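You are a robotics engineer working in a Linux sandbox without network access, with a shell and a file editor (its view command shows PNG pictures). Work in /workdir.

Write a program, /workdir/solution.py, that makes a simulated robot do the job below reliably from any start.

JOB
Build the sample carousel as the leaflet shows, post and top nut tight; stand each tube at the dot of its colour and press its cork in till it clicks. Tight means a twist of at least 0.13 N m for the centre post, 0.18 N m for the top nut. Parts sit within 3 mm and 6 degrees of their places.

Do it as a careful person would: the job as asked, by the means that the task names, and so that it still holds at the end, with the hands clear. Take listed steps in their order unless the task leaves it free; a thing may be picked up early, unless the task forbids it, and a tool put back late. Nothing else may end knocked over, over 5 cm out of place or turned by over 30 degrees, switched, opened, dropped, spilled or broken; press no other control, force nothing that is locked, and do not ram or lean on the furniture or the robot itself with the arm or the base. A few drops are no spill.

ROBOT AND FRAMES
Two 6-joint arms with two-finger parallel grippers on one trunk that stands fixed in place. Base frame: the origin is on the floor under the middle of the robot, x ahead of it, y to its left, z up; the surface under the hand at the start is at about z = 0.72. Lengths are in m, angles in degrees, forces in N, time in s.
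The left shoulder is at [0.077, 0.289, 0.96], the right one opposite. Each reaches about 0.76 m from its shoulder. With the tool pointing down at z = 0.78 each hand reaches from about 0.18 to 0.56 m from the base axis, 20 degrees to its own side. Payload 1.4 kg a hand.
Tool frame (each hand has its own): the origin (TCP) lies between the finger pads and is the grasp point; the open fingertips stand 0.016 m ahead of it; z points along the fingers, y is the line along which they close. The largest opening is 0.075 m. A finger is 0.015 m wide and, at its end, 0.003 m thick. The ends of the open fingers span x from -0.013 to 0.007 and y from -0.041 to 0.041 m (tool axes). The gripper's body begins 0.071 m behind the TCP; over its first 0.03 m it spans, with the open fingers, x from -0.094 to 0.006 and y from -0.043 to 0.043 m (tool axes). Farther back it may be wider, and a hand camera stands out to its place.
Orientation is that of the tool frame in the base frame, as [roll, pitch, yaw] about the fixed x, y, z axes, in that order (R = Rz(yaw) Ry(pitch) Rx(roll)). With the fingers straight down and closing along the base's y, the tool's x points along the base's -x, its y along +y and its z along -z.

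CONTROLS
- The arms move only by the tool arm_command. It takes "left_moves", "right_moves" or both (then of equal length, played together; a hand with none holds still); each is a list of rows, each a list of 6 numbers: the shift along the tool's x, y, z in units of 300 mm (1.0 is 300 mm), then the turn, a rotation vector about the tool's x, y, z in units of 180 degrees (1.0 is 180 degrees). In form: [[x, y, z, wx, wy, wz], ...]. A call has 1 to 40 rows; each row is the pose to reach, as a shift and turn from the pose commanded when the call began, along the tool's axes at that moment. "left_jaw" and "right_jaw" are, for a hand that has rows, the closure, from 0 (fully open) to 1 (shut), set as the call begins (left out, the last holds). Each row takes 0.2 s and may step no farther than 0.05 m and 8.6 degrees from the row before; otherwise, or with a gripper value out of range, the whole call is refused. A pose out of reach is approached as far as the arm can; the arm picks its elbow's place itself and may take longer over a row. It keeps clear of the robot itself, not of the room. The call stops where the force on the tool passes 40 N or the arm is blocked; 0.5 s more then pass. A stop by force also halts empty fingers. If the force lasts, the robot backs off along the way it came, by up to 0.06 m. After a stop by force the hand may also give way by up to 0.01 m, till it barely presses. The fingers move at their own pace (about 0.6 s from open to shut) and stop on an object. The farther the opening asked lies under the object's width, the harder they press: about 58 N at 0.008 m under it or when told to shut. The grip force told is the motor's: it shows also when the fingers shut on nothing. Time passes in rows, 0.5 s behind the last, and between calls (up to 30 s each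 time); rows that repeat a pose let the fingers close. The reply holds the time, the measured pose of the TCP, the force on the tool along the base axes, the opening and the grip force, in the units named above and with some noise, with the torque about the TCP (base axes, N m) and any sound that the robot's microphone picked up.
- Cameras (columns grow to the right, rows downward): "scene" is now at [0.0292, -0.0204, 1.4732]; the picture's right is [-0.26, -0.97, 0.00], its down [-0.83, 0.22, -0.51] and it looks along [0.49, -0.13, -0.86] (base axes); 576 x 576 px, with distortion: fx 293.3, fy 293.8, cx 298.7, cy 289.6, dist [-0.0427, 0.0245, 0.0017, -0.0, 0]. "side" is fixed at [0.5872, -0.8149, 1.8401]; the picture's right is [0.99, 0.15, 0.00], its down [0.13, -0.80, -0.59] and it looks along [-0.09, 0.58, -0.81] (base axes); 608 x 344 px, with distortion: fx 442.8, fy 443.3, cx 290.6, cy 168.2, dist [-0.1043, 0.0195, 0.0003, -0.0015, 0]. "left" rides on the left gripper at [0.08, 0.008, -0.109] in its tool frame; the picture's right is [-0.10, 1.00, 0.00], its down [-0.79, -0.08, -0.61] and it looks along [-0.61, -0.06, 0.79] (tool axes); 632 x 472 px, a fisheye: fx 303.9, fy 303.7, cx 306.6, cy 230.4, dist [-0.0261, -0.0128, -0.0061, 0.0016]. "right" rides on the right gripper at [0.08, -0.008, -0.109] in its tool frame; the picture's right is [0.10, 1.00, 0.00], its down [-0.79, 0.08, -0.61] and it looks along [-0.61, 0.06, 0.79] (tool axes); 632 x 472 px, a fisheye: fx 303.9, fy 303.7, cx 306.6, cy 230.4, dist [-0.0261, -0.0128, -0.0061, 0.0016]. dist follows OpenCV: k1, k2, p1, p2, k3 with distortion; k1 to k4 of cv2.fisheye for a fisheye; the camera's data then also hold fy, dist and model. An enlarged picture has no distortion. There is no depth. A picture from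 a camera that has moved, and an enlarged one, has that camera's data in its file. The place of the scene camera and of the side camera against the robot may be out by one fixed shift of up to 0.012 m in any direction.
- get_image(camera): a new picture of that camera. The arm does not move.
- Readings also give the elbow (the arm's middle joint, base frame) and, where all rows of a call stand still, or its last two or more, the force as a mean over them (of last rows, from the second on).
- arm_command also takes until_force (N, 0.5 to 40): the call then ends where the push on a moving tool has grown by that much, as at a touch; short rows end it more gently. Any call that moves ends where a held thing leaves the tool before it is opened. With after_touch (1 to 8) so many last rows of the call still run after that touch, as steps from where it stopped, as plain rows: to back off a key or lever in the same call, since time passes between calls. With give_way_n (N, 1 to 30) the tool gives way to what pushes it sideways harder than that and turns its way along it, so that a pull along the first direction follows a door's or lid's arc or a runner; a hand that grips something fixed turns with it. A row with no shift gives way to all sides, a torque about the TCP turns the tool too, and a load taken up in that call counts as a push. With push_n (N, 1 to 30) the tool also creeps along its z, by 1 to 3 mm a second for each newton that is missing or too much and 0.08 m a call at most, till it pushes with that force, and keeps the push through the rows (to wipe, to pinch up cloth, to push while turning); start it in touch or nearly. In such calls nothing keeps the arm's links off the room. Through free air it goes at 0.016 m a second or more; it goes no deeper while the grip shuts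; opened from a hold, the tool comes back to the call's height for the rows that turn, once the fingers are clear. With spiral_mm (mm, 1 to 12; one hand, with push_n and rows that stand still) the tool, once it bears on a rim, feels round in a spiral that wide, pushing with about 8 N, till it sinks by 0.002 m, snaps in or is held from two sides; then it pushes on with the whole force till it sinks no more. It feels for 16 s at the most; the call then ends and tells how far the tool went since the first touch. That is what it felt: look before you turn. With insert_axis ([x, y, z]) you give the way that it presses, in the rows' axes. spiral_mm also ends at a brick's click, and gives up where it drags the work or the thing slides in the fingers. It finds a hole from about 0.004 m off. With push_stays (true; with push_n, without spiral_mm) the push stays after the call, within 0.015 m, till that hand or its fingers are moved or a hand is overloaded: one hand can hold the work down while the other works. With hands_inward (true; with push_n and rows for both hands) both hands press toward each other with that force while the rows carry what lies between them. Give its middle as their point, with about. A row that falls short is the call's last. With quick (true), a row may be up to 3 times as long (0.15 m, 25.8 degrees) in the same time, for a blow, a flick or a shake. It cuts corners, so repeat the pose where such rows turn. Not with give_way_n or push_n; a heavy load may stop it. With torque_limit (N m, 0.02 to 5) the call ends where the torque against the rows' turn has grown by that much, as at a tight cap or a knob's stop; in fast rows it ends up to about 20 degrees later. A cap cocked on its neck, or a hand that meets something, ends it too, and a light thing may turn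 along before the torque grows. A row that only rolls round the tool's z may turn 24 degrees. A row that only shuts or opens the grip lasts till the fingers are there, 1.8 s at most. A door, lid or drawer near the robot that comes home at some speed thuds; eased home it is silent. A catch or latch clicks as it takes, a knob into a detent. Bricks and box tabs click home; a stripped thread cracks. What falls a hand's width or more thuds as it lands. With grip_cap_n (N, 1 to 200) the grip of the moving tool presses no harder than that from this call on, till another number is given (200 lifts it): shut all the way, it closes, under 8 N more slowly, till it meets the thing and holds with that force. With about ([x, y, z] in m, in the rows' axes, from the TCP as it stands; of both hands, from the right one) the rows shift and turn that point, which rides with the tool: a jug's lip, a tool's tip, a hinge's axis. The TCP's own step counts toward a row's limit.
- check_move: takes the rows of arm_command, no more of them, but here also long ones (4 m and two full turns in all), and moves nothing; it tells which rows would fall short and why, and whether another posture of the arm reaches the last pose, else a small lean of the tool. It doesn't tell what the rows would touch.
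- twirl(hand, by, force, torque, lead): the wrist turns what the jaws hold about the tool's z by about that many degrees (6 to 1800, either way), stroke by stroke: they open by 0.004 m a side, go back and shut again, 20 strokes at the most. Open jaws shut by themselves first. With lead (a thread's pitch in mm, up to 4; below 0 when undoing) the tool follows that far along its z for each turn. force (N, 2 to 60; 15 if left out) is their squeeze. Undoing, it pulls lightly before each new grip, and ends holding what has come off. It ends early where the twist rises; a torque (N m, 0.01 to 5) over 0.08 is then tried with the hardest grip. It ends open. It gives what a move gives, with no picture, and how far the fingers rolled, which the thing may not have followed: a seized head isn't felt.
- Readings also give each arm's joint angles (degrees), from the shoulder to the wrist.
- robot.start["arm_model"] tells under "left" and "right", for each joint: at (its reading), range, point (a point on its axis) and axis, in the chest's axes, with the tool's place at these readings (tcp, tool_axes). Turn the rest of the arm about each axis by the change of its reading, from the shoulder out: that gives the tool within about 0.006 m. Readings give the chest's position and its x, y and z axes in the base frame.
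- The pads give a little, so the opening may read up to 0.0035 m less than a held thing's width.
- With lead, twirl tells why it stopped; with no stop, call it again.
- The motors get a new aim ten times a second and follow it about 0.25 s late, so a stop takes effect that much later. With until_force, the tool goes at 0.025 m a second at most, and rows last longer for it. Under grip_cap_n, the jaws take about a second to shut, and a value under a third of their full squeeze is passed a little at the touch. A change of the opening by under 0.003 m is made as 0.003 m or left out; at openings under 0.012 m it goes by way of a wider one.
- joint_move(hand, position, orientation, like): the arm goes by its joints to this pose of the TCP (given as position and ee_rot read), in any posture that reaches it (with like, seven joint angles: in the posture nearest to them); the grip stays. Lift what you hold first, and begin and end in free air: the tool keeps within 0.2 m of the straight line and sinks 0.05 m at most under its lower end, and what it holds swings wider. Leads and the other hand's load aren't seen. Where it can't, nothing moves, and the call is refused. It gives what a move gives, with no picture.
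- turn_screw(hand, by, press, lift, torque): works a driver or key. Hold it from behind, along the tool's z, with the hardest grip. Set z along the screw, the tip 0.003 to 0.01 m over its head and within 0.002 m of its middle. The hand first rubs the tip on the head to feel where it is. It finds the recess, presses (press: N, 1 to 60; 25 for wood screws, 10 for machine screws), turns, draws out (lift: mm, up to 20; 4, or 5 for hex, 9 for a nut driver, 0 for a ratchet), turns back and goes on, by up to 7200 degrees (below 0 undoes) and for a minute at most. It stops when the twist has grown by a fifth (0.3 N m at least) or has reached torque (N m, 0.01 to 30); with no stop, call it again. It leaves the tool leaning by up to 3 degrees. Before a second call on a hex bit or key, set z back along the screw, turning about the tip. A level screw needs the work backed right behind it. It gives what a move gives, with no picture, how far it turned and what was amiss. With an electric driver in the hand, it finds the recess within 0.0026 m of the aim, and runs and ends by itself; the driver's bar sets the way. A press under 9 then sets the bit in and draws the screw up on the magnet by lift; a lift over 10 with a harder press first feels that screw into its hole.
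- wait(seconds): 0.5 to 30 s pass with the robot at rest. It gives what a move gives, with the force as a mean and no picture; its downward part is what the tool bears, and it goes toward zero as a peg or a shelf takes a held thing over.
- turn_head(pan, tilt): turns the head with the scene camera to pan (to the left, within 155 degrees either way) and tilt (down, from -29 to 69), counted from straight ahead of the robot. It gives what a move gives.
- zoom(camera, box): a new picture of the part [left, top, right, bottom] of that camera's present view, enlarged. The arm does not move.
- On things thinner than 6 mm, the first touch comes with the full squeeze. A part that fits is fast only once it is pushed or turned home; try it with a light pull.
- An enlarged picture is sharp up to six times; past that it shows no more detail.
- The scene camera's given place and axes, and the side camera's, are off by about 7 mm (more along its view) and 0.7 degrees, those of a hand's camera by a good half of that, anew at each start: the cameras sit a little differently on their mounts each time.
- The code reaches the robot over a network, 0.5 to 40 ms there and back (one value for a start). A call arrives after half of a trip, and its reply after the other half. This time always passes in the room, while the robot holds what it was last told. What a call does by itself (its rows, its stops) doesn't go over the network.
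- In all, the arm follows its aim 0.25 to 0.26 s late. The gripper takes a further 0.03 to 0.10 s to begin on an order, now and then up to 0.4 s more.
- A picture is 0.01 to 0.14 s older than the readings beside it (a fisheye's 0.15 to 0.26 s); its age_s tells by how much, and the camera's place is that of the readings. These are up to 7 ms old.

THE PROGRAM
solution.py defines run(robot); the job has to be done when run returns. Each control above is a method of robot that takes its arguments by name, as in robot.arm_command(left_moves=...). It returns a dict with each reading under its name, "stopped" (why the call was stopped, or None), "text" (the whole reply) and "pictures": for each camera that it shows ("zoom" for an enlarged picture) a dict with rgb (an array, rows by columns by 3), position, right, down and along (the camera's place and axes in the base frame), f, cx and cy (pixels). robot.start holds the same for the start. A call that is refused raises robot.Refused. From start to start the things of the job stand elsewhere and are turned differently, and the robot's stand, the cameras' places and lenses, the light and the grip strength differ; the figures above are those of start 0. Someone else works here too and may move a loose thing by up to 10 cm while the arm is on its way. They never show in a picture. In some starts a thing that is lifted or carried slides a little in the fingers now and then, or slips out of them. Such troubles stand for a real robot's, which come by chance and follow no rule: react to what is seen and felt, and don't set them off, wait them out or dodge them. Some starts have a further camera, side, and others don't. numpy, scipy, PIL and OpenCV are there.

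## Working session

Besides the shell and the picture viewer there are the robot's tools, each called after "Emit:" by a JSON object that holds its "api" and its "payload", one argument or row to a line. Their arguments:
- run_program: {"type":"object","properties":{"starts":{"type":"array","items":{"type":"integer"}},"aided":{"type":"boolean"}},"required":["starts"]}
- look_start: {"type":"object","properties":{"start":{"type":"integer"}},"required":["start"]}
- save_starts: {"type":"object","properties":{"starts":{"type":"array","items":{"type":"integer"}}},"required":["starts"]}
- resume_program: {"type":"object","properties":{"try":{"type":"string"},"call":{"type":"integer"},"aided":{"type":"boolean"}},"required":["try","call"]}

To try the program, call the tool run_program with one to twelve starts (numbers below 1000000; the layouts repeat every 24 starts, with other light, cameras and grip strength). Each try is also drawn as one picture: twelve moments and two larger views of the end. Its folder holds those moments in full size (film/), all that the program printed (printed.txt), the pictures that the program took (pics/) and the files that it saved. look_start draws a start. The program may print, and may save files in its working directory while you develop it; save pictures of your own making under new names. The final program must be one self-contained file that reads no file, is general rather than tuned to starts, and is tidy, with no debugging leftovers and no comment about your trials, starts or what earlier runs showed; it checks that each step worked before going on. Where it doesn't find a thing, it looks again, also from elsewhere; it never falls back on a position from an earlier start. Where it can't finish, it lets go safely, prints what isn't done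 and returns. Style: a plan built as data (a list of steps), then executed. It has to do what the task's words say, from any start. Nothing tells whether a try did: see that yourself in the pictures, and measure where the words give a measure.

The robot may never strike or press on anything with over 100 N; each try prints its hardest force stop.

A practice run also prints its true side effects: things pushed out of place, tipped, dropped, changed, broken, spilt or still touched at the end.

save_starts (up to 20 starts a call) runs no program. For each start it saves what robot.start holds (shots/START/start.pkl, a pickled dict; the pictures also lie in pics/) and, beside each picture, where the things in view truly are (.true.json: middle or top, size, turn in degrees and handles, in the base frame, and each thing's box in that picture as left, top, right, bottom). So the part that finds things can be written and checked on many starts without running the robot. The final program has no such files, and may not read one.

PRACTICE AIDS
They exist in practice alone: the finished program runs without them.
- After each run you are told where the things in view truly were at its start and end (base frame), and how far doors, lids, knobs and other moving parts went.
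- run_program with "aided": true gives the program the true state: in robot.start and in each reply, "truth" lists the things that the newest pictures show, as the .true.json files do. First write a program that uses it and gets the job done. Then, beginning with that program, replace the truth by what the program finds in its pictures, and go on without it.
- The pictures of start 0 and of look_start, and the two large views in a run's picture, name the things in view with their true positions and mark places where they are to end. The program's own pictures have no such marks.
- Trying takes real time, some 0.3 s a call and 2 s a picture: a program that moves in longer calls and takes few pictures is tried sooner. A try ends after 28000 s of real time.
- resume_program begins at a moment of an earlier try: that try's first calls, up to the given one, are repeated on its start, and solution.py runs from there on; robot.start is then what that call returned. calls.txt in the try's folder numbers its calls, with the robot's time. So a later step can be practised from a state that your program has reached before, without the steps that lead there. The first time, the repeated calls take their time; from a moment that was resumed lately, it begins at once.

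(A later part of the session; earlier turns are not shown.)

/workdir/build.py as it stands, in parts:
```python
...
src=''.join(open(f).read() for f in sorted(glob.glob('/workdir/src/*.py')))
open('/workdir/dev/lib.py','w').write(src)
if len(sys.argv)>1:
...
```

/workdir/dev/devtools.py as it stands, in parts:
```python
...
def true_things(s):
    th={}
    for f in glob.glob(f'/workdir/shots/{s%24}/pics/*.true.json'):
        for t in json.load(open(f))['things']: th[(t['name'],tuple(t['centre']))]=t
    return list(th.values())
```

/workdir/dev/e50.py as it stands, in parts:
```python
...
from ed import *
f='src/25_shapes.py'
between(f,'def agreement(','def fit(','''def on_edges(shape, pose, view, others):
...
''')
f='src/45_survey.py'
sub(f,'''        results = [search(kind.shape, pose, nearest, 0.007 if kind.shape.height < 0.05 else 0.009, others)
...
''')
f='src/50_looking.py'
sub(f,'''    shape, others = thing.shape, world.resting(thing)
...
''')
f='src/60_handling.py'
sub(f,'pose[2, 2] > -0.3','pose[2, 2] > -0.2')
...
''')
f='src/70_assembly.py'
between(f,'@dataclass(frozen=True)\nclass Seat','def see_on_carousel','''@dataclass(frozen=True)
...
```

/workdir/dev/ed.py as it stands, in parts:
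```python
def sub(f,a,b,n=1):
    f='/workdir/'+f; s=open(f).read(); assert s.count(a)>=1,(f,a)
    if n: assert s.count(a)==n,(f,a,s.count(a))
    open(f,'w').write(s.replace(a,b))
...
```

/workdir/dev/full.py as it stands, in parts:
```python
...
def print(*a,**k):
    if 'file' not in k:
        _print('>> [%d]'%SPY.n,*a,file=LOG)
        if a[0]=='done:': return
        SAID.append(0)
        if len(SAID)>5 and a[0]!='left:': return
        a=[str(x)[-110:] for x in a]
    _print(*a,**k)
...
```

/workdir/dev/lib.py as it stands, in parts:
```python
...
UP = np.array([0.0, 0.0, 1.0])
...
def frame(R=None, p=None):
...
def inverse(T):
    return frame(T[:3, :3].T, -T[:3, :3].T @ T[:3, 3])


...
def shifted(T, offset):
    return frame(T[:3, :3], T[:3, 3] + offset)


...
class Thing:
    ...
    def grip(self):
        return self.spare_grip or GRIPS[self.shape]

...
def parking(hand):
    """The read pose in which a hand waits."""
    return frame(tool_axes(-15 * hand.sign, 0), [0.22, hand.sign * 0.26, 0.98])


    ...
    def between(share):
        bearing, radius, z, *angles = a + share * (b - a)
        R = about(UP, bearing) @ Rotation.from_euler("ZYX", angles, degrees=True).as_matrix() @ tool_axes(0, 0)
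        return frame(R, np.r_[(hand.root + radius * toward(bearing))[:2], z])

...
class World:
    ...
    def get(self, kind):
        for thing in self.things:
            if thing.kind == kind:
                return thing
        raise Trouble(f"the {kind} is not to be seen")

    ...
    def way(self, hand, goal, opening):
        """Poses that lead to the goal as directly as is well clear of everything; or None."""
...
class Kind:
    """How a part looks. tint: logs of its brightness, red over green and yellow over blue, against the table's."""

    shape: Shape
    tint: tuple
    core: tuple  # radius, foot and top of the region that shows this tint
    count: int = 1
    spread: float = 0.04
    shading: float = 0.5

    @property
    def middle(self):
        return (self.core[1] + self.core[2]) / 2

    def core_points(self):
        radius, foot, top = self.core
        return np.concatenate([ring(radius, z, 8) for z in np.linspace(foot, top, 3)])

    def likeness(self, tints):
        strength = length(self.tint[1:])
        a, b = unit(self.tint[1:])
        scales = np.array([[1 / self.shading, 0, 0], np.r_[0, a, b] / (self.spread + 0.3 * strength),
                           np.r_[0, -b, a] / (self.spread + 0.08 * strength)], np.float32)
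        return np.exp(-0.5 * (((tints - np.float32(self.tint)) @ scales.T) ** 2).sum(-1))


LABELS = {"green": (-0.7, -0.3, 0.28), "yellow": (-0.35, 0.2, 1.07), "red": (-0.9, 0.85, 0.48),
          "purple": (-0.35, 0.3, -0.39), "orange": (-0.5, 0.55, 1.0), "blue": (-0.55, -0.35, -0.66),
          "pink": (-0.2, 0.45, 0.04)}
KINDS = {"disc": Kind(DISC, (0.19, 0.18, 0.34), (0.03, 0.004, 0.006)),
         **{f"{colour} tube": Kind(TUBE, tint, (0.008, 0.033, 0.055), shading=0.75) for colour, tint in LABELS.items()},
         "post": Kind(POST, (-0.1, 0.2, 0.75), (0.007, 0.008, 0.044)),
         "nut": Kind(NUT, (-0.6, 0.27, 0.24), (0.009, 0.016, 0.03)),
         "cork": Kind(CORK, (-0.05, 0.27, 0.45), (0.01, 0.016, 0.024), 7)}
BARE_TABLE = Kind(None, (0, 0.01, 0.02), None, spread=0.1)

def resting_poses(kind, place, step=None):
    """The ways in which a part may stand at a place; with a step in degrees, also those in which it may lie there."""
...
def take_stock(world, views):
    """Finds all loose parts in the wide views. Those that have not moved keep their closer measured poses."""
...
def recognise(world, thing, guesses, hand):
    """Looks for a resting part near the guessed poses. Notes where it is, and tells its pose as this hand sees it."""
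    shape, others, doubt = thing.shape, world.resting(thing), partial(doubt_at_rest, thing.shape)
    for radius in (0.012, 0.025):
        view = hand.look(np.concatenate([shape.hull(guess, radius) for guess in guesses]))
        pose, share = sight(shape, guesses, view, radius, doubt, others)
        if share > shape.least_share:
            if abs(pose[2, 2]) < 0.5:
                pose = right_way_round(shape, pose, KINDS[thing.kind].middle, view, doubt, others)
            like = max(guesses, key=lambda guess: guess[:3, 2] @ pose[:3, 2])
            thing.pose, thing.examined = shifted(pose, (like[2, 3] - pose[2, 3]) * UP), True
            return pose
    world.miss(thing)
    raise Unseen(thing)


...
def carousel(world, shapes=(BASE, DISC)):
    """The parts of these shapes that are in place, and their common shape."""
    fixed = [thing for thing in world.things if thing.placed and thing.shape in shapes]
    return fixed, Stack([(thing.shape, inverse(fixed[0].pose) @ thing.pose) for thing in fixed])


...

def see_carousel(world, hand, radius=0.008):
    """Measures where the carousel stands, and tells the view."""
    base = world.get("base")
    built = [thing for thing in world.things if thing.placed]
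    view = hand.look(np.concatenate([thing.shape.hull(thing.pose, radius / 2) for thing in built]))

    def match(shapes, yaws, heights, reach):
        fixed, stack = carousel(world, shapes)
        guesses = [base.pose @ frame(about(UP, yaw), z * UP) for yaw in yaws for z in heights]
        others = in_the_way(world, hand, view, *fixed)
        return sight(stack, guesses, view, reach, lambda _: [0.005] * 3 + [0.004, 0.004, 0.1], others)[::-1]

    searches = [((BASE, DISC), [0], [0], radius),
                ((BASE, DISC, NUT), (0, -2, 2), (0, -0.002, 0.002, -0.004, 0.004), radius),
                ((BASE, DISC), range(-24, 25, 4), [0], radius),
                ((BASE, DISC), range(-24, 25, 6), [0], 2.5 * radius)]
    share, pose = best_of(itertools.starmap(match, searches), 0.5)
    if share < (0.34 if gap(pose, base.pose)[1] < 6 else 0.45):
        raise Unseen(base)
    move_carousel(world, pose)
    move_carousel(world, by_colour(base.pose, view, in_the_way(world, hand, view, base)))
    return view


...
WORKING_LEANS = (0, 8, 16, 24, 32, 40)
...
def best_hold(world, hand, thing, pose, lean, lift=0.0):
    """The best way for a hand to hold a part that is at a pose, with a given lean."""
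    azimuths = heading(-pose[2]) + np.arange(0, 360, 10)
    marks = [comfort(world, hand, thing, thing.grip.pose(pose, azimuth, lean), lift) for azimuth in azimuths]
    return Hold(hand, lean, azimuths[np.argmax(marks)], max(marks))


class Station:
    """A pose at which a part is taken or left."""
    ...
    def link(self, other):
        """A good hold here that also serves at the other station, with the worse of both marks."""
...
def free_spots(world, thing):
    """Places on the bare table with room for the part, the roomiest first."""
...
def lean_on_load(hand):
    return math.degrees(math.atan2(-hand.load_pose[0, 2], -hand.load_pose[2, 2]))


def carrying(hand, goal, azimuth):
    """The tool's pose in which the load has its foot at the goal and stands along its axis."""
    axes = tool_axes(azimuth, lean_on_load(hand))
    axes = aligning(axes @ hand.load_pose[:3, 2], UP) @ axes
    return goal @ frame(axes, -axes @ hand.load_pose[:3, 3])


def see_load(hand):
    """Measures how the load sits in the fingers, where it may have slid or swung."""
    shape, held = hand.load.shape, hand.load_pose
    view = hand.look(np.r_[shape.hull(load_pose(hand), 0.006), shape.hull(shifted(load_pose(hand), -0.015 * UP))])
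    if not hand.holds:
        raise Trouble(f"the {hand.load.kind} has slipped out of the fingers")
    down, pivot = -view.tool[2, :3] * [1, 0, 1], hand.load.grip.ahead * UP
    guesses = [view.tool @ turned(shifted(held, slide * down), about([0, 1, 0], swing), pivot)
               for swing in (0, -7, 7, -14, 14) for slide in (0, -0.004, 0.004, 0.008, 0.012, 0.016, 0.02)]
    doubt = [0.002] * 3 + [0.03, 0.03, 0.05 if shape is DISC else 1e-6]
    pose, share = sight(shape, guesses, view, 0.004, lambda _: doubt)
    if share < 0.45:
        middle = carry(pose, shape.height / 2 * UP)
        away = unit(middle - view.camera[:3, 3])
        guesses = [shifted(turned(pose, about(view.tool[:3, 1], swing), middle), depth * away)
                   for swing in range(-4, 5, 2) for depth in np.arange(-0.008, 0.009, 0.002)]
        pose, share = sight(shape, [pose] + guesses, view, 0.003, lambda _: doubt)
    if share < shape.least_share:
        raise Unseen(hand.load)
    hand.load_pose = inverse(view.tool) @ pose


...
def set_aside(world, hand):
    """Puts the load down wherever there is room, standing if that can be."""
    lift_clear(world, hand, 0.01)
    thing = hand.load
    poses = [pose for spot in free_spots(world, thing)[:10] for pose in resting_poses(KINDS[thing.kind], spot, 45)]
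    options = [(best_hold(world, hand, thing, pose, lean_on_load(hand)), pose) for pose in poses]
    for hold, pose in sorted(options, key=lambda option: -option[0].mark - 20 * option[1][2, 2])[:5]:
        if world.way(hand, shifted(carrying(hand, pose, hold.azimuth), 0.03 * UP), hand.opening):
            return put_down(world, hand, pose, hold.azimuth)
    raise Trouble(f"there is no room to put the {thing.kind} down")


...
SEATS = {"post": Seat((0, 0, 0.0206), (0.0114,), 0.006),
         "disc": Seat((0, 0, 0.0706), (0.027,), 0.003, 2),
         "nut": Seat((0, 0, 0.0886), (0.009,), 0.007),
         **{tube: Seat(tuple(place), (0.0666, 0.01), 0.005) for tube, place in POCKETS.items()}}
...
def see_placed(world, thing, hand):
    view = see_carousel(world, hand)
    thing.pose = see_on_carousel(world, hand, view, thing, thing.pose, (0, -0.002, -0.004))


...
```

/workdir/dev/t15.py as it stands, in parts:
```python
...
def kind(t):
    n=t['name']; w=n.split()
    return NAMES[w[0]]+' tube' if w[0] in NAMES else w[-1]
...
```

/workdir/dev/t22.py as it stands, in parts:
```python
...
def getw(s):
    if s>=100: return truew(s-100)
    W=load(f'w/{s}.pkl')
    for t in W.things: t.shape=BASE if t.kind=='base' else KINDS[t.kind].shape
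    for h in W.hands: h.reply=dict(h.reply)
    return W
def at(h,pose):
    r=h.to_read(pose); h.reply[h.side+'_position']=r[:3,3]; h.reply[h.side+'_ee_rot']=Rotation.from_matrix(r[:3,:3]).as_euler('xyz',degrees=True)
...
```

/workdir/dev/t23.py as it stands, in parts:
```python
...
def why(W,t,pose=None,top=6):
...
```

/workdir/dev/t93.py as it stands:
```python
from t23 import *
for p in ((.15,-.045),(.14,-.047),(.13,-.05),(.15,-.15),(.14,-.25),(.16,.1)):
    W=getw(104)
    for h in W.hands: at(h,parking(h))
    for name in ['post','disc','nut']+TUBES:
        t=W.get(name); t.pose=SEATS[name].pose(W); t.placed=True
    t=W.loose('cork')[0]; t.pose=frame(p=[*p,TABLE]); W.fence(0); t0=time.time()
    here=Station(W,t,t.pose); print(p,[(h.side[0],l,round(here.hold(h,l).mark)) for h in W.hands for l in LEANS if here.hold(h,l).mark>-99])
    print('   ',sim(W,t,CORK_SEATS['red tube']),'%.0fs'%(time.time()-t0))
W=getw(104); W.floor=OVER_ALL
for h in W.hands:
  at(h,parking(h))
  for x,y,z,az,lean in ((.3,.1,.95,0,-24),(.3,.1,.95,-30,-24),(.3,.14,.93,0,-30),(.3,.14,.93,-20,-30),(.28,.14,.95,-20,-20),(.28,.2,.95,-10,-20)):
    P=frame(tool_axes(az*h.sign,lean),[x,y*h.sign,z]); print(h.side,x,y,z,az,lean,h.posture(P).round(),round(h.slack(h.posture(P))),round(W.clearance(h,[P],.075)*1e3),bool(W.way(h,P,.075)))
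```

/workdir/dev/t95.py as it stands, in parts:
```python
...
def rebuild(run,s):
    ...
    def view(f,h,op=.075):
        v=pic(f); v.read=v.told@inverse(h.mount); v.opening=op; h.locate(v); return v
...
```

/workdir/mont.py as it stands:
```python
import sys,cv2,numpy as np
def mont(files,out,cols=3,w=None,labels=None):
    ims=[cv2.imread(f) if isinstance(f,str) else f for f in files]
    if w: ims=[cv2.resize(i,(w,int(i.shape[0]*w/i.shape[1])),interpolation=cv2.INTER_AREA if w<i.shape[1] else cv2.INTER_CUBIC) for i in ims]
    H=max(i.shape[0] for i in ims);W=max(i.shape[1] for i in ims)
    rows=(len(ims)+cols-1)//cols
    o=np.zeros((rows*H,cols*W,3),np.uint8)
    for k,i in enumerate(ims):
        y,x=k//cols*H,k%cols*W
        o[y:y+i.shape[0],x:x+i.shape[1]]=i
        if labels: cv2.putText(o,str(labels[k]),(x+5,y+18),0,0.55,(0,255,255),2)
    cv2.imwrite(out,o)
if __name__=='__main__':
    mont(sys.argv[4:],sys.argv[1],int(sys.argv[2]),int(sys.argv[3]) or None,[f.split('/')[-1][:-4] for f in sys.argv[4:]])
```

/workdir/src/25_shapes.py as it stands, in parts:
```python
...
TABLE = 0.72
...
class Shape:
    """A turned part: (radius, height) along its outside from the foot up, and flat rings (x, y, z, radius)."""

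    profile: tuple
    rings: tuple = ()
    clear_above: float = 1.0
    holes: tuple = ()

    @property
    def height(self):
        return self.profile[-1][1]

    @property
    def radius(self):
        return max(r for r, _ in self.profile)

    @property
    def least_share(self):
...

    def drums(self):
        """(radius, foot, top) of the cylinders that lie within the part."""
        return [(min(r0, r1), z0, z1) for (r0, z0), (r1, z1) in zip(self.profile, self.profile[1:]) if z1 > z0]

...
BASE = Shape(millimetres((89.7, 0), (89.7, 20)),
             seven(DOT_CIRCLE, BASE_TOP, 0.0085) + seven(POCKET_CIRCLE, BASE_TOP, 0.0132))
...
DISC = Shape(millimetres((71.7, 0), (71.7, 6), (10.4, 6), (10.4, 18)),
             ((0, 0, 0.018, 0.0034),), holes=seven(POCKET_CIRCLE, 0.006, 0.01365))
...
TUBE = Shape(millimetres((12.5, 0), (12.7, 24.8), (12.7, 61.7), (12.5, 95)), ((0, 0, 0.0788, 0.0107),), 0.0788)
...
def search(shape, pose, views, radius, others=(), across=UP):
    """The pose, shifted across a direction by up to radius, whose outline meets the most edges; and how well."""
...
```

```bash
cd /workdir && cat > /tmp/e2.py <<'E'
import sys; sys.path.insert(0,'/workdir/dev')
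from ed import *
between('src/25_shapes.py','''    @property
    def least_share''','    def drums','')
sub('src/60_handling.py','    if share < shape.least_share:\n','    if share < 0.22:\n')
sub('src/50_looking.py','if share > shape.least_share:','if share > KINDS[thing.kind].least_share:')
sub('src/45_survey.py','''    count: int = 1
''','''    least_share: float  # the agreement of its outline with a picture from which on it counts as seen
    count: int = 1
''')
sub('src/45_survey.py','(0.03, 0.004, 0.006)),','(0.03, 0.004, 0.006), 0.25),')
sub('src/45_survey.py','''         **{f"{colour} tube": Kind(TUBE, tint, (0.008, 0.033, 0.055), shading=0.75) for colour, tint in LABELS.items()},
''','''         **{f"{colour} tube": Kind(TUBE, tint, (0.008, 0.033, 0.055), 0.2, shading=0.75)
            for colour, tint in LABELS.items()},
''')
sub('src/45_survey.py','(0.007, 0.008, 0.044)),','(0.007, 0.008, 0.044), 0.32),')
sub('src/45_survey.py','(0.009, 0.016, 0.03)),','(0.009, 0.016, 0.03), 0.38),')
sub('src/45_survey.py','(0.01, 0.016, 0.024), 7)}','(0.01, 0.016, 0.024), 0.42, 7)}')
sub('src/45_survey.py','Kind(None, (0, 0.01, 0.02), None, spread=0.1)','Kind(None, (0, 0.01, 0.02), None, None, spread=0.1)')
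sub('src/50_looking.py','''def see_carousel(world, hand, radius=0.008):
    """Measures where the carousel stands, and tells the view."""''','''def see_carousel(world, hand, radius=0.008, doubtful=None):
    """Measures where the carousel stands, not going by the part of a doubtful shape, and tells the view."""''')
sub('src/50_looking.py','fixed, stack = carousel(world, shapes)\n','fixed, stack = carousel(world, [shape for shape in shapes if shape is not doubtful])\n')
sub('src/50_looking.py','searches = [((BASE, DISC), [0], [0], radius),','searches = [((BASE, DISC), (0, -2.5, 2.5), [0], radius),')
sub('src/70_assembly.py','''    view = see_carousel(world, hand)
    thing.pose = see_on''','''    view = see_carousel(world, hand, doubtful=thing.shape)
    thing.pose = see_on''')
between('src/60_handling.py','''    thing = hand.load
    poses = [pose for spot in free_spots''','''        if world.way(hand, shifted(carrying(hand, pose, hold.azimuth), 0.03''','''    thing = hand.load
    poses = [pose for spot in free_spots(world, thing) for pose in resting_poses(KINDS[thing.kind], spot, 45)]
    options = ((best_hold(world, hand, thing, pose, lean_on_load(hand)), pose)
               for pose in sorted(poses, key=lambda pose: pose[2, 2] < 0.5))
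    within_reach = itertools.islice((option for option in options if option[0].mark > -math.inf), 25)
    for hold, pose in sorted(within_reach, key=lambda option: -option[0].mark - 20 * option[1][2, 2])[:8]:
''')
E
python3 /tmp/e2.py && python3 build.py && cat > dev/t98.py <<'E'
from t95 import *
import lib
W,wide,V=rebuild('036',151); take_stock(W,wide); L,Rr=W.hands
print([(t.kind[:3],(t.place*1e3).round().astype(int).tolist()) for t in W.things])
for name in ['post','disc','nut']:
    t=W.get(name); t.pose=SEATS[name].pose(W); t.placed=True
for h in W.hands: at(h,parking(h))
t=W.get('yellow tube'); seat=SEATS['yellow tube']; print(len(free_spots(W,t)))
lib.lift_clear=lambda *a:None
lib.put_down=lambda W,h,pose,az:print('  put',pose[:3,3].round(3),pose[:3,2].round(1),round(az))
for h in W.hands:
  for lean in WORKING_LEANS:
    hold=best_hold(W,h,t,seat.pose(W),lean,seat.lift)
    if hold.mark==-math.inf: continue
    P=t.grip.pose(seat.pose(W),hold.azimuth,lean); h.load,h.load_pose=t,inverse(P)@seat.pose(W); at(h,shifted(P,seat.lift*UP)); h.reply[h.side+'_width']=.025; t0=time.time()
    print(h.side,lean,end='')
    try: set_aside(W,h)
    except Trouble as e: print(e)
    print('    %.0fs'%(time.time()-t0)); h.load=None; at(h,parking(h))
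E
cd dev; (timeout 550 python3 t98.py > /tmp/a.txt 2>&1 &  timeout 550 python3 t93.py > /tmp/b.txt 2>&1; wait); cat /tmp/a.txt /tmp/b.txt
```

```text
[('bas', [412, -49, 720]), ('dis', [391, -341, 720]), ('cor', [285, -50, 720]), ('cor', [248, 1, 720]), ('cor', [335, 75, 720]), ('cor', [251, 127, 720]), ('cor', [237, -139, 720]), ('cor', [273, -199, 720]), ('cor', [246, -253, 720]), ('nut', [352, -212, 720]), ('pin', [287, 58, 720]), ('pos', [395, -166, 731]), ('ora', [425, 365, 720]), ('yel', [308, 224, 720]), ('blu', [450, 109, 722]), ('red', [487, 203, 720]), ('pur', [364, 345, 720]), ('gre', [451, 160, 720])]
32
left 0  put [0.304 0.117 0.72 ] [0. 0. 1.] -40
    1s
left 16  put [0.304 0.117 0.72 ] [0. 0. 1.] -40
    2s
left 24  put [0.304 0.117 0.72 ] [0. 0. 1.] -40
    3s
left 32  put [0.304 0.009 0.72 ] [0. 0. 1.] -50
    3s
left 40  put [ 0.367 -0.162  0.72 ] [0. 0. 1.] -60
    5s
right 0  put [ 0.322 -0.261  0.72 ] [0. 0. 1.] 10
    2s
right 8  put [ 0.322 -0.261  0.72 ] [0. 0. 1.] 10
    2s
right 16  put [ 0.322 -0.261  0.72 ] [0. 0. 1.] 10
    2s
right 24  put [ 0.385 -0.189  0.72 ] [0. 0. 1.] 20
    2s
right 32  put [ 0.385 -0.189  0.72 ] [0. 0. 1.] 20
    2s
right 40  put [ 0.385 -0.189  0.72 ] [0. 0. 1.] 20
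    2s
(0.15, -0.045) []
    FAIL 3s
(0.14, -0.047) []
    FAIL 4s
(0.13, -0.05) []
    FAIL 4s
(0.15, -0.15) []
    FAIL 4s
(0.14, -0.25) []
    FAIL 2s
(0.16, 0.1) []
    FAIL 4s
left 0.3 0.1 0.95 0 -24 [30. 36. 72. 93. 78. 28.] -5 -1000 False
left 0.3 0.1 0.95 -30 -24 [37. 42. 63. 99. 87.  7.] -11 -1000 False
left 0.3 0.14 0.93 0 -30 [24. 38. 77. 92. 78. 21.] -4 -1000 False
left 0.3 0.14 0.93 -20 -30 [30. 41. 72. 96. 85.  8.] -8 -1000 False
left 0.28 0.14 0.95 -20 -20 [32. 28. 84. 88. 86. 11.] 0 -1000 False
left 0.28 0.2 0.95 -10 -20 [20. 21. 93. 86. 86. 10.] 2 -1000 False
right 0.3 0.1 0.95 0 -24 [30. 36. 72. 93. 78. 28.] -5 -1000 False
right 0.3 0.1 0.95 -30 -24 [37. 42. 63. 99. 87.  7.] -11 -1000 False
right 0.3 0.14 0.93 0 -30 [24. 38. 77. 92. 78. 21.] -4 -1000 False
right 0.3 0.14 0.93 -20 -30 [30. 41. 72. 96. 85.  8.] -8 -1000 False
right 0.28 0.14 0.95 -20 -20 [32. 28. 84. 88. 86. 11.] 0 -1000 False
right 0.28 0.2 0.95 -10 -20 [20. 21. 93. 86. 86. 10.] 2 -1000 False
```

```bash
cd /workdir && cat > dev/t99.py <<'E'
from t23 import *
W=getw(104); W.things=[t for t in W.things if t.kind=='base']; W.clutter=np.zeros((0,4)); W.extent=W.extent+.15
name=sys.argv[1]; t=Thing(name,KINDS[name].shape,np.eye(4)); W.things.append(t)
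for h in W.hands: at(h,parking(h))
for x in (.13,.15,.16,.17,.18,.19,.20,.22):
    out=[]
    for y in (0,-.05,-.1,-.17,-.24,-.3,-.38):
        t.pose=frame(p=[x,y,TABLE]); here=Station(W,t,t.pose); h=here.link(here); out.append('%7s'%('%d:%d'%(h.lean,h.mark) if h.hand else '-'))
    print(name[:4],x,*out,flush=True)
E
cd dev; (timeout 550 python3 t99.py cork > /tmp/a.txt 2>&1 &  timeout 550 python3 t99.py "red tube" > /tmp/b.txt 2>&1; wait); cat /tmp/a.txt /tmp/b.txt; python3 - <<'E'
from devtools import *
import numpy as np
for s in range(24):
    T=true_things(s); print(s,' '.join('%s(%d,%d)'%(t['name'][:9].replace(' ','_'),t['centre'][0]*100,t['centre'][1]*100) for t in T if t['centre'][0]<.275))
E
```

```text
cork 0.13       -       -       -       -       -       -       -
cork 0.15       -       -       -       -       -       -       -
cork 0.16  -40:11  -40:11  -40:11  -40:11  -40:12  -40:10       -
cork 0.17  -40:11  -40:11  -40:11  -40:12  -40:12  -40:10       -
cork 0.18  -32:12  -32:13  -32:13  -32:13  -32:13  -32:13       -
cork 0.19  -32:16  -32:16  -32:15  -32:17  -32:17  -40:11       -
cork 0.2  -32:16  -32:15  -32:15  -32:17  -32:17  -32:14       -
cork 0.22  -16:15  -16:15  -16:15  -16:15  -16:15  -32:14       -
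red  0.13       -       -       -       -       -       -       -
red  0.15       -       -       -       -       -       -       -
red  0.16       -       -       -       -       -       -       -
red  0.17       -       -       -       -       -       -       -
red  0.18  -16:15  -16:15   -8:15   -8:15   -8:16       -       -
red  0.19   -8:16    8:15    0:15    0:15   -8:17  -40:12       -
red  0.2    0:15    0:15    0:15    0:15   -8:18  -24:15       -
red  0.22    0:15    0:15    0:16    0:16    0:16  -44:14       -
0 tube_disc(25,-33)
1 
2 
3 
4 tube_disc(23,-20)
5 tube_disc(23,-36)
6 cork(26,23) cork(27,-6)
7 cork(26,12) cork(26,0) cork(25,-13)
8 tube_disc(23,-26)
9 cork(20,28) cork(24,22) cork(24,13)
10 
11 tube_disc(27,-30)
12 tube_disc(25,-24)
13 
14 
15 
16 tube_disc(25,-19)
17 tube_disc(24,-32)
18 tube_disc(27,-32)
19 tube_disc(25,-24)
20 
21 
22 
23 
```

```bash
cd /workdir && grep -E "found|>>|DISC_recog|pick disc" runs/034_start125/dev.log | cut -c1-220 | head -50; cat > dev/t100.py <<'E'
from t23 import *
W=getw(104); W.things=[t for t in W.things if t.kind=='base']; W.clutter=np.zeros((0,4)); W.extent=W.extent+.15
for name,x,y in (('cork',.15,-.05),('cork',.14,-.05),('cork',.13,-.15),('cork',.15,-.3),('disc',.15,-.25),('disc',.15,-.33)):
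    t=Thing(name,KINDS[name].shape,frame(p=[x,y,TABLE])); W.things[1:]=[t]; print(name,x,y); why(W,t,top=5)
E
cd dev; timeout 500 python3 t100.py
```

```text
  found cor 67 [357 -69], cor 67 [301 -94], cor 66 [340 -16], cor 64 [400 -35], cor 62 [420  55], cor 61 [ 263 -147], dis 60 [ 222 -377], cor 54 [ 193 -172], nut 41 [ 314 -270], pur 38 [544 115], blu 35 [ 622 -120], pos 
>> [85] done: find the parts
>> [85] done: make room around the base
>> [135] done: stand the post on the base's stud
>> [219] done: tighten the post
 [219] pick disc at [ 222 -377  720] axis [-0. -0.  1.]: right lean -16 az 376 mark 17
  [222] fit DISC_recog 0.09 at [ 233.3 -385.2  720.8] moved [  7.  -12.5   0.7   0.    0.   -0. ]
  [223] fit DISC_recog 0.10 at [ 233.1 -385.3  720.2] moved [  6.9 -12.5   0.   -0.    0.   -0.1]
>> [223] trouble with 'slide the disc onto the post': the disc is not seen where it should be
  found cor 67 [357 -68], cor 67 [421  55], cor 66 [301 -94], cor 63 [339 -16], cor 63 [400 -34], cor 60 [ 263 -147], cor 53 [ 194 -172], nut 44 [ 314 -269], pur 37 [545 116], yel 35 [516  38], blu 33 [ 622 -121], pin 30
  [260] fit DISC_recog 0.04 at [ 194.3 -332.9  720.6] moved [-0.9  2.6  0.1  0.   0.  -0.1]
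  [261] fit DISC_recog 0.27 at [ 171.7 -333.1  718.9] moved [-23.4   2.3  -1.6  -0.1   0.1  25.8]
>> [261] trouble with 'slide the disc onto the post': no grip takes the disc toward its place
  found cor 69 [340 -16], cor 68 [358 -68], cor 66 [400 -34], cor 62 [302 -94], cor 61 [421  55], cor 60 [ 263 -147], cor 55 [ 193 -172], nut 46 [ 314 -269], pur 39 [545 115], blu 34 [ 622 -120], yel 30 [518  39], pin 28
  [304] fit DISC_recog 0.14 at [ 192.6 -333.1  721.8] moved [-3.4  2.1  0.4  0.   0.  -0.1]
  [305] fit DISC_recog 0.54 at [ 169.5 -333.   721.5] moved [-26.5   2.1   0.2  -0.2   0.2  25.6]
>> [305] trouble with 'slide the disc onto the post': no grip takes the disc toward its place
  found cor 68 [357 -68], cor 67 [400 -34], cor 67 [339 -16], cor 66 [301 -94], cor 63 [ 263 -147], cor 62 [421  55], cor 56 [ 193 -172], nut 44 [ 314 -270], pur 39 [544 115], blu 34 [ 621 -120], yel 34 [517  39], pin 27
  [348] fit DISC_recog 0.13 at [ 192.3 -332.3  721.5] moved [-3.   3.3  0.6 -0.  -0.   0. ]
  [349] fit DISC_recog 0.52 at [ 169.1 -332.1  721.3] moved [-26.2   3.3   0.5  -0.1   0.2  25.7]
>> [349] trouble with 'slide the disc onto the post': no grip takes the disc toward its place
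  found cor 68 [301 -94], cor 67 [357 -68], cor 66 [421  55], cor 64 [339 -16], cor 63 [400 -34], cor 62 [ 263 -147], cor 54 [ 194 -172], nut 45 [ 315 -270], yel 38 [517  38], pur 37 [545 116], blu 33 [ 621 -120], pin 29
  [386] fit DISC_recog 0.49 at [ 169.5 -334.1  721.3] moved [-2.7  2.7  1.3 -0.   0.  -0.5]
>> [386] trouble with 'slide the disc onto the post': no grip takes the disc toward its place
  found cor 69 [357 -68], cor 68 [340 -16], cor 67 [400 -34], cor 64 [421  55], cor 64 [301 -94], cor 61 [ 263 -147], cor 56 [ 193 -172], nut 45 [ 314 -269], pur 39 [545 116], blu 33 [ 622 -120], yel 32 [518  38], pin 28
  [431] fit DISC_recog 0.12 at [ 193.6 -337.8  722. ] moved [-2.3 -2.5  1.5 -0.1  0.   0.1]
  [432] fit DISC_recog 0.68 at [ 171.  -335.1  722.8] moved [-24.9  -0.    2.4  -0.7   0.4  25.7]
>> [432] trouble with 'slide the disc onto the post': no grip takes the disc toward its place
  found cor 69 [357 -68], cor 67 [339 -15], cor 67 [400 -34], cor 66 [301 -94], cor 63 [420  55], cor 61 [ 263 -147], cor 54 [ 193 -172], nut 44 [ 314 -269], pur 39 [544 115], blu 34 [ 622 -120], yel 34 [517  39], pin 29
  [477] fit DISC_recog -0.02 at [255.5  30.9 719.6] moved [ 1.3  0.8 -0.4  0.   0.  -0.1]
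  [478] fit DISC_recog 0.01 at [245.8  22.3 720. ] moved [-8.5 -7.8  0.   0.   0.   0.4]
  [483] fit DISC_recog 0.01 at [250.1  29.3 719.2] moved [-4.2 -0.8 -0.8 -0.   0.  -0.2]
  [484] fit DISC_recog 0.04 at [246.8  27.4 718.7] moved [-7.4 -2.7 -1.3 -0.   0.   0.2]
  [489] fit DISC_recog 0.01 at [252.6  29.1 719.8] moved [-1.7 -1.  -0.2 -0.  -0.   0.1]
  [490] fit DISC_recog 0.02 at [254.4  27.6 719.9] moved [ 0.2 -2.5 -0.1  0.  -0.  -0. ]
>> [490] trouble with 'slide the disc onto the post': the disc is not seen where it should be
  found cor 66 [357 -68], cor 66 [421  55], cor 65 [301 -94], cor 63 [339 -15], cor 62 [399 -34], cor 62 [ 263 -147], cor 52 [ 194 -172], nut 45 [ 315 -269], pur 37 [545 116], yel 36 [516  38], blu 32 [ 620 -121], pin 29
  [527] fit DISC_recog 0.03 at [ 194.3 -334.6  720.5] moved [-1.1  0.9 -0.3 -0.   0.   0.1]
  [528] fit DISC_recog 0.30 at [ 171.2 -334.6  720.1] moved [-24.1   0.8  -0.6  -0.1   0.1  25.8]
>> [528] trouble with 'slide the disc onto the post': no grip takes the disc toward its place
>> [533] left: 17
cork 0.15 -0.05
   right -40 0 floor 8 own 3 plate 3 dir 180 z 0.73 ball 31/5/0 j [ 47.  55. 104.  51.  62.  39.]
   left -40 0 floor 8 own 3 plate 3 dir 180 z 0.73 ball 31/5/5 j [56. 65. 79. 61. 58. 49.]
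   right -44 -10 floor 0 own 7 plate 7 dir 180 z 0.73 ball 31/5/2 j [ 43.  55. 108.  47.  56.  44.]
   left -44 -10 slack 11 floor 0 own 7 plate 7 dir 180 z 0.73 ball 31/5/5 j [58. 74. 63. 76. 59. 38.]
   right -32 0 floor 12 own -0 plate -0 dir 180 z 0.73 ball 31/5/23 j [ 49.  48. 111.  43.  66.  44.]
cork 0.14 -0.05
   right -44 0 floor 0 own 2 plate 2 dir 180 z 0.73 ball 31/5/0 j [ 47.  57. 103.  53.  59.  38.]
   left -44 0 floor 0 own 2 plate 2 dir 180 z 0.73 ball 31/5/5 j [57. 67. 78. 63. 55. 48.]
   right -40 0 own -1 plate -1 dir 180 z 0.77 ball 31/5/1 j [ 48.  47. 108.  54.  61.  41.]
   left -40 0 own -1 plate -1 dir 180 z 0.77 ball 31/5/5 j [57. 58. 83. 63. 57. 50.]
   right -32 0 own -5 plate -5 dir 180 z 0.92 ball 28/5/23 j [ 50.  41. 114.  48.  66.  46.]
cork 0.13 -0.15
   right -44 0 own -6 plate -6 dir 180 z 0.77 ball 31/5/2 j [ 34.  43. 124.  51.  67.  26.]
   left -44 0 slack -1 own -6 plate -6 dir 180 z 0.77 ball 31/26/5 j [64. 84. 31. 88. 51. 56.]
   left -40 0 slack 3 own -9 plate -9 other 3 dir 180 z 0.77 ball 31/26/5 j [65. 79. 39. 82. 55. 58.]
   right -40 0 own -9 plate -9 dir 180 z 0.77 ball 31/5/2 j [ 35.  39. 127.  48.  68.  28.]
   right -52 -20 floor -14 own 2 plate 2 dir 180 z 0.74 ball 31/5/2 j [ 23.  55. 126.  42.  57.  30.]
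cork 0.15 -0.3
   right -44 20 boards 9 own 0 plate 0 dir -135 z 0.77 ball 31/5/2 j [ 13.  42. 131.  51.  95.  -5.]
   right -40 20 own -2 plate -2 dir -135 z 0.77 ball 31/5/2 j [ 12.  38. 134.  48.  95.  -6.]
   right -24 10 boards 0 own -6 plate -6 dir -135 z 0.92 ball 28/26/5 j [  6.  21. 146.  37.  92.  -4.]
   right -32 20 own -7 plate -7 dir -135 z 0.77 ball 31/5/23 j [ 12.  29. 140.  42.  94.  -7.]
   right -52 20 floor -14 boards 1 dir -135 z 0.74 ball 31/5/2 j [ 13.  58. 121.  52.  96.  -4.]
disc 0.15 -0.25
   right -40 0 floor 7 boards 6 own 3 plate 3 dir -135 z 0.73 ball 31/5/2 j [ 12.  47. 129.  43.  82.   9.]
   right -44 10 floor -1 own 8 plate 8 dir -135 z 0.73 ball 31/5/2 j [ 18.  52. 124.  48.  85.   6.]
   right -32 0 floor 11 own -1 plate -1 dir -135 z 0.73 ball 31/5/5 j [ 13.  39. 137.  35.  83.  11.]
   right -24 0 floor 11 own -4 plate -4 dir -135 z 0.88 ball 28/26/5 j [ 14.  32. 144.  28.  84.  13.]
   left -44 30 slack 6 own -9 plate -9 dir -135 z 0.77 ball 31/3/5 j [65. 78. 45. 53. 46. 97.]
disc 0.15 -0.33
   right -44 30 boards 7 own -9 plate -9 dir -135 z 0.77 ball 31/5/23 j [ 12.  42. 133.  48. 102. -13.]
   right -32 20 floor 11 boards -12 own -1 plate -1 dir -135 z 0.73 ball 31/5/5 j [  4.  38. 140.  33.  98. -14.]
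   right -40 30 boards 7 own -12 plate -12 dir -135 z 0.77 ball 31/5/23 j [ 11.  38. 136.  45. 102. -15.]
   right -24 20 boards -8 own -12 plate -12 dir -135 z 0.92 ball 28/26/5 j [  2.  21. 147.  35.  97. -16.]
   right -52 30 floor -15 boards 6 dir -135 z 0.73 ball 31/5/2 j [ 13.  58. 124.  49. 104. -11.]
```

```bash
cd /workdir && cat dev/t87.py; grep -h "^>> .*trouble" runs/03[2345]_start*/dev.log | sed 's/>> \[[0-9]*\] trouble with//' | sed -E "s/(green|yellow|red|purple|orange|blue|pink) //g" | sort | uniq -c | sort -rn | head -30; cat runs/036_start*/printed.txt | grep trouble | sed -E "s/(green|yellow|red|purple|orange|blue|pink) //g" | sort | uniq -c | sort -rn
```

```text
"""planner under random displacements of one part"""
from t22 import *
seed=int(sys.argv[1]); rng=np.random.default_rng(seed)
for n in range(int(sys.argv[2])):
    s=int(rng.integers(24)); k=['post','disc','nut','cork'][n%4]
    W=getw(100+s); b=W.get('base').place; back=np.r_[W.boards[0],0]; side=np.cross(UP,back)
    for h in W.hands: at(h,parking(h))
    order=['post','disc','nut']+TUBES
    for name in order[:order.index(k) if k in order else None]:
        t=W.get(name); t.pose=SEATS[name].pose(W); t.placed=True
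    cs=W.loose(k); t=cs[rng.integers(len(cs))]; P0=t.pose
    for _ in range(200):
        d=rng.uniform(.05,.1)*toward(rng.uniform(0,360)); t.pose=turned(shifted(P0,d),about(UP,rng.uniform(-20,20)),t.middle*0+P0[:3,3]+d)
        ps=np.array(t.posts()); dep=(ps[:,:2]-b[:2])@back[:2]; lat=(ps[:,:2]-b[:2])@side[:2]
        B=np.c_[ps[:,:2],np.full(len(ps),TABLE+.003),ps[:,2]]
        if W.apart(B,[t]).min()>.006 and (dep+ps[:,2]).max()<.10 and (dep-ps[:,2]).min()>-.2 and lat.min()>-.36 and lat.max()<.45: break
    else: continue
    W.fence(0); where='%s layout %d at %s (dep %.0f lat %.0f) axis %s'%(k,s,(t.place*1e3).round(),dep.mean()*1e3,lat.mean()*1e3,t.pose[:3,2].round(2))
    t0=time.time(); P1=t.pose
    try: r=sim(W,t,SEATS[k] if k!='cork' else CORK_SEATS[TUBES[rng.integers(7)]])
    except Trouble as e: r='TROUBLE %s'%e
    bad=any(x in r for x in ('FAIL','NOWAY','LOOP','TROUBLE'))
    if bad: os.makedirs('stress',exist_ok=True); dump((s,k,cs.index(t),P1),'stress/%d_%d.pkl'%(seed,n))
    print('BAD' if bad else 'ok ',seed,n,where,r,'%.0fs'%(time.time()-t0),flush=True)
     16  'stand the post on the base's stud': the post is not seen where it should be
     12  'stand the tube at its dot': the held thing left the tool
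     10  'stand the post on the base's stud': the held thing left the tool
      6  'slide the disc onto the post': no grip takes the disc toward its place
      5  'stand the tube at its dot': the tube is not seen where it should be
      5  'slide the disc onto the post': the disc is not seen where it should be
      5  'press a cork into the tube': the cork is not seen where it should be
      4  'stand the post on the base's stud': the post has slipped out of the fingers
      4  'stand the post on the base's stud': the fingers missed the post
      3  'slide the disc onto the post': the disc does not go in
      3  'set the top nut on the post': the nut is not seen where it should be
      2  'tighten the top nut': the right hand: stopped in row 6 (right hand): the held thing left the tool; the commanded pose is now the measuone
      2  'set the top nut on the post': the right hand: stopped in row 3 (right hand): the force on the tool passed its limit at 45 N (the readings are from after the stop); the commanded pose is now the measuone
      2  'set the top nut on the post': the right hand: stopped in row 12 (right hand): the force on the tool passed its limit at 44 N (the readings are from after the stop); the commanded pose is now the measuone
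      1  'tighten the post': something holds the right hand back
      1  'stand the tube at its dot': the left hand: stopped in row 24 (left hand): the force on the tool passed its limit at 40 N (the readings are from after the stop); the commanded pose is now the measuone
      1  'stand the tube at its dot': the fingers missed the tube
      1  'stand the tube at its dot': something holds the right hand back
      1  'stand the tube at its dot': no grip takes the tube toward its place
      1  'stand the tube at its dot': no free way for the left hand
      1  'stand the post on the base's stud': the right hand: stopped in row 7 (right hand): the held thing left the tool; the commanded pose is now the measuone
      1  'stand the post on the base's stud': the right hand: stopped in row 31 (right hand): the held thing left the tool; the commanded pose is now the measuone
      1  'stand the post on the base's stud': no grip takes the post toward its place
      1  'slide the disc onto the post': the right hand: stopped in row 8 (right hand): the held thing left the tool; the commanded pose is now the measuone
      1  'slide the disc onto the post': the held thing left the tool
      1  'set the top nut on the post': the right hand: stopped in row 2 (right hand): the force on the tool passed its limit at 45 N (the readings are from after the stop); the commanded pose is now the measuone
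      1  'set the top nut on the post': the right hand: stopped in row 13 (right hand): the force on the tool passed its limit at 47 N (the readings are from after the stop); the commanded pose is now the measuone
      1  'set the top nut on the post': the right hand does not get where it should
      1  'set the top nut on the post': the nut does not go in
      1  'press a cork into the tube': no free way for the right hand
      9 trouble with 'press a cork into the tube': no grip takes the cork toward its place
      7 trouble with 'stand the tube at its dot': there is no room to put the tube down
      6 trouble with 'press a cork into the tube': the cork is not seen where it should be
      2 trouble with 'stand the tube at its dot': the tube does not go in
      1 trouble with 'tighten the post': the fingers missed the post
      1 trouble with 'stand the post on the base's stud': the fingers missed the post
      1 trouble with 'slide the disc onto the post': the fingers missed the disc
      1 trouble with 'slide the disc onto the post': no grip takes the disc toward its place
      1 trouble with 'press a cork into the tube': something holds the left hand back
```

```bash
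cd /workdir && python3 - <<'E'
import glob,re,numpy as np
for f in sorted(glob.glob('runs/03[2345]_start*/dev.log')):
    prev=None; last=None; why=''
    for l in open(f):
        if l.startswith('  found'):
            cur=[(m[1],int(m[2]),np.array([int(m[3]),int(m[4])])) for m in re.finditer(r'(\w+) (-?\d+) \[ *(-?\d+) +(-?\d+)\]',l)]
            if prev and 'not seen' in why and last:
                new=[c for c in cur if c[0]==last[0] and all(np.linalg.norm(c[2]-p[2])>15 for p in prev if p[0]==c[0])]
                print(f[5:17],last[0],last[1],'->',[(c[1],c[2].tolist(),int(np.linalg.norm(c[2]-last[1]))) for c in new])
            prev=cur
        m=re.search(r'\] pick (\w+).* at \[ *(-?\d+) +(-?\d+)',l)
        if m: last=(m[1][:3],np.array([int(m[2]),int(m[3])]))
        if l.startswith('>>') and 'trouble' in l: why=l
E
```

```text
032_start100 pur [ 274 -325] -> []
032_start100 ora [318 -26] -> []
032_start101 ora [426 366] -> []
032_start101 pos [ 402 -217] -> [(12, [675, 180], 481)]
032_start101 pos [ 402 -217] -> [(10, [631, 141], 424)]
032_start101 pos [ 402 -217] -> [(8, [634, 214], 489)]
032_start101 pos [ 402 -217] -> [(10, [626, 146], 426)]
032_start102 pos [ 350 -142] -> [(11, [703, 251], 528)]
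032_start102 pos [ 350 -142] -> [(10, [652, 216], 468)]
032_start102 pos [ 350 -142] -> [(10, [688, 214], 490)]
032_start102 pos [ 350 -142] -> [(6, [721, 187], 495)]
032_start102 pos [ 358 -284] -> [(12, [624, 60], 434)]
032_start102 gre [ 283 -242] -> []
033_start111 nut [ 496 -208] -> [(39, [595, -234], 102)]
033_start114 dis [ 264 -330] -> [(60, [221, -359], 51)]
033_start120 cor [582 104] -> [(65, [347, -31], 271)]
034_start123 dis [ 385 -271] -> [(69, [427, -319], 63)]
034_start125 dis [ 222 -377] -> [(8, [195, -335], 49)]
034_start125 dis [ 222 -377] -> [(8, [195, -336], 49)]
034_start126 cor [ 351 -214] -> [(61, [397, -253], 60)]
034_start128 dis [ 266 -248] -> [(51, [371, -184], 122)]
034_start130 nut [ 506 -223] -> [(53, [556, -264], 64)]
034_start133 pos [ 503 -127] -> [(8, [524, -140], 24)]
034_start133 pos [ 493 -104] -> [(7, [447, -56], 66)]
034_start133 pos [ 493 -104] -> [(15, [495, -103], 2)]
034_start133 pos [ 503 -126] -> [(8, [732, -426], 377)]
034_start133 pos [ 503 -126] -> [(14, [495, -102], 25)]
035_start135 nut [ 497 -207] -> [(52, [428, -257], 85)]
035_start136 cor [448 178] -> [(63, [402, 151], 53)]
035_start143 cor [ 195 -178] -> [(57, [232, -108], 79)]
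035_start144 red [717  29] -> []
035_start144 cor [586 102] -> [(61, [532, 168], 85)]
```

```bash
cd /workdir && P=runs/036_start148; python3 mont.py /tmp/m1.png 3 560 shots/148/pics/000_scene.png $P/pics/797_zoom.png $P/pics/805_left.png $P/pics/1542_left.png shots/5/pics/000_scene.png shots/7/pics/000_scene.png; cat $P/printed.txt | tail -22 | cut -c1-150; python3 - <<'E'
import sys; sys.path.insert(0,'dev')
from devtools import *
for t in true_things(148): print(t['name'],np.round(t['centre'],3))
E
```

```text
done: press a cork into the blue tube
trouble with 'press a cork into the orange tube': the cork is not seen where it should be
trouble with 'press a cork into the orange tube': no grip takes the cork toward its place
trouble with 'press a cork into the pink tube': the cork is not seen where it should be
trouble with 'press a cork into the pink tube': no grip takes the cork toward its place
done: press a cork into the purple tube
done: press a cork into the green tube
done: press a cork into the yellow tube
trouble with 'press a cork into the red tube': something holds the left hand back
trouble with 'press a cork into the red tube': no grip takes the cork toward its place
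trouble with 'press a cork into the orange tube': no grip takes the cork toward its place
done: press a cork into the orange tube
done: press a cork into the pink tube
trouble with 'press a cork into the red tube': the cork is not seen where it should be
trouble with 'press a cork into the red tube': no grip takes the cork toward its place
trouble with 'press a cork into the red tube': the cork is not seen where it should be
trouble with 'press a cork into the red tube': no grip takes the cork toward its place
trouble with 'press a cork into the red tube': the cork is not seen where it should be
trouble with 'press a cork into the red tube': no grip takes the cork toward its place
trouble with 'press a cork into the red tube': no grip takes the cork toward its place
trouble with 'press a cork into the red tube': no grip takes the cork toward its place
not done: press a cork into the red tube
carousel base [ 0.45  -0.01   0.736]
tube disc [ 0.234 -0.207  0.729]
mint tube [0.617 0.104 0.771]
chamomile tube [0.595 0.161 0.771]
hibiscus tube [0.653 0.139 0.771]
lavender tube [0.527 0.215 0.767]
marigold tube [0.738 0.217 0.767]
cornflower tube [0.582 0.069 0.771]
rose tube [0.462 0.149 0.767]
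centre post [ 0.371 -0.174  0.731]
top nut [ 0.299 -0.076  0.737]
cork [0.462 0.246 0.733]
cork [0.424 0.197 0.733]
cork [0.348 0.081 0.733]
cork [0.29  0.106 0.733]
cork [0.293 0.015 0.733]
```

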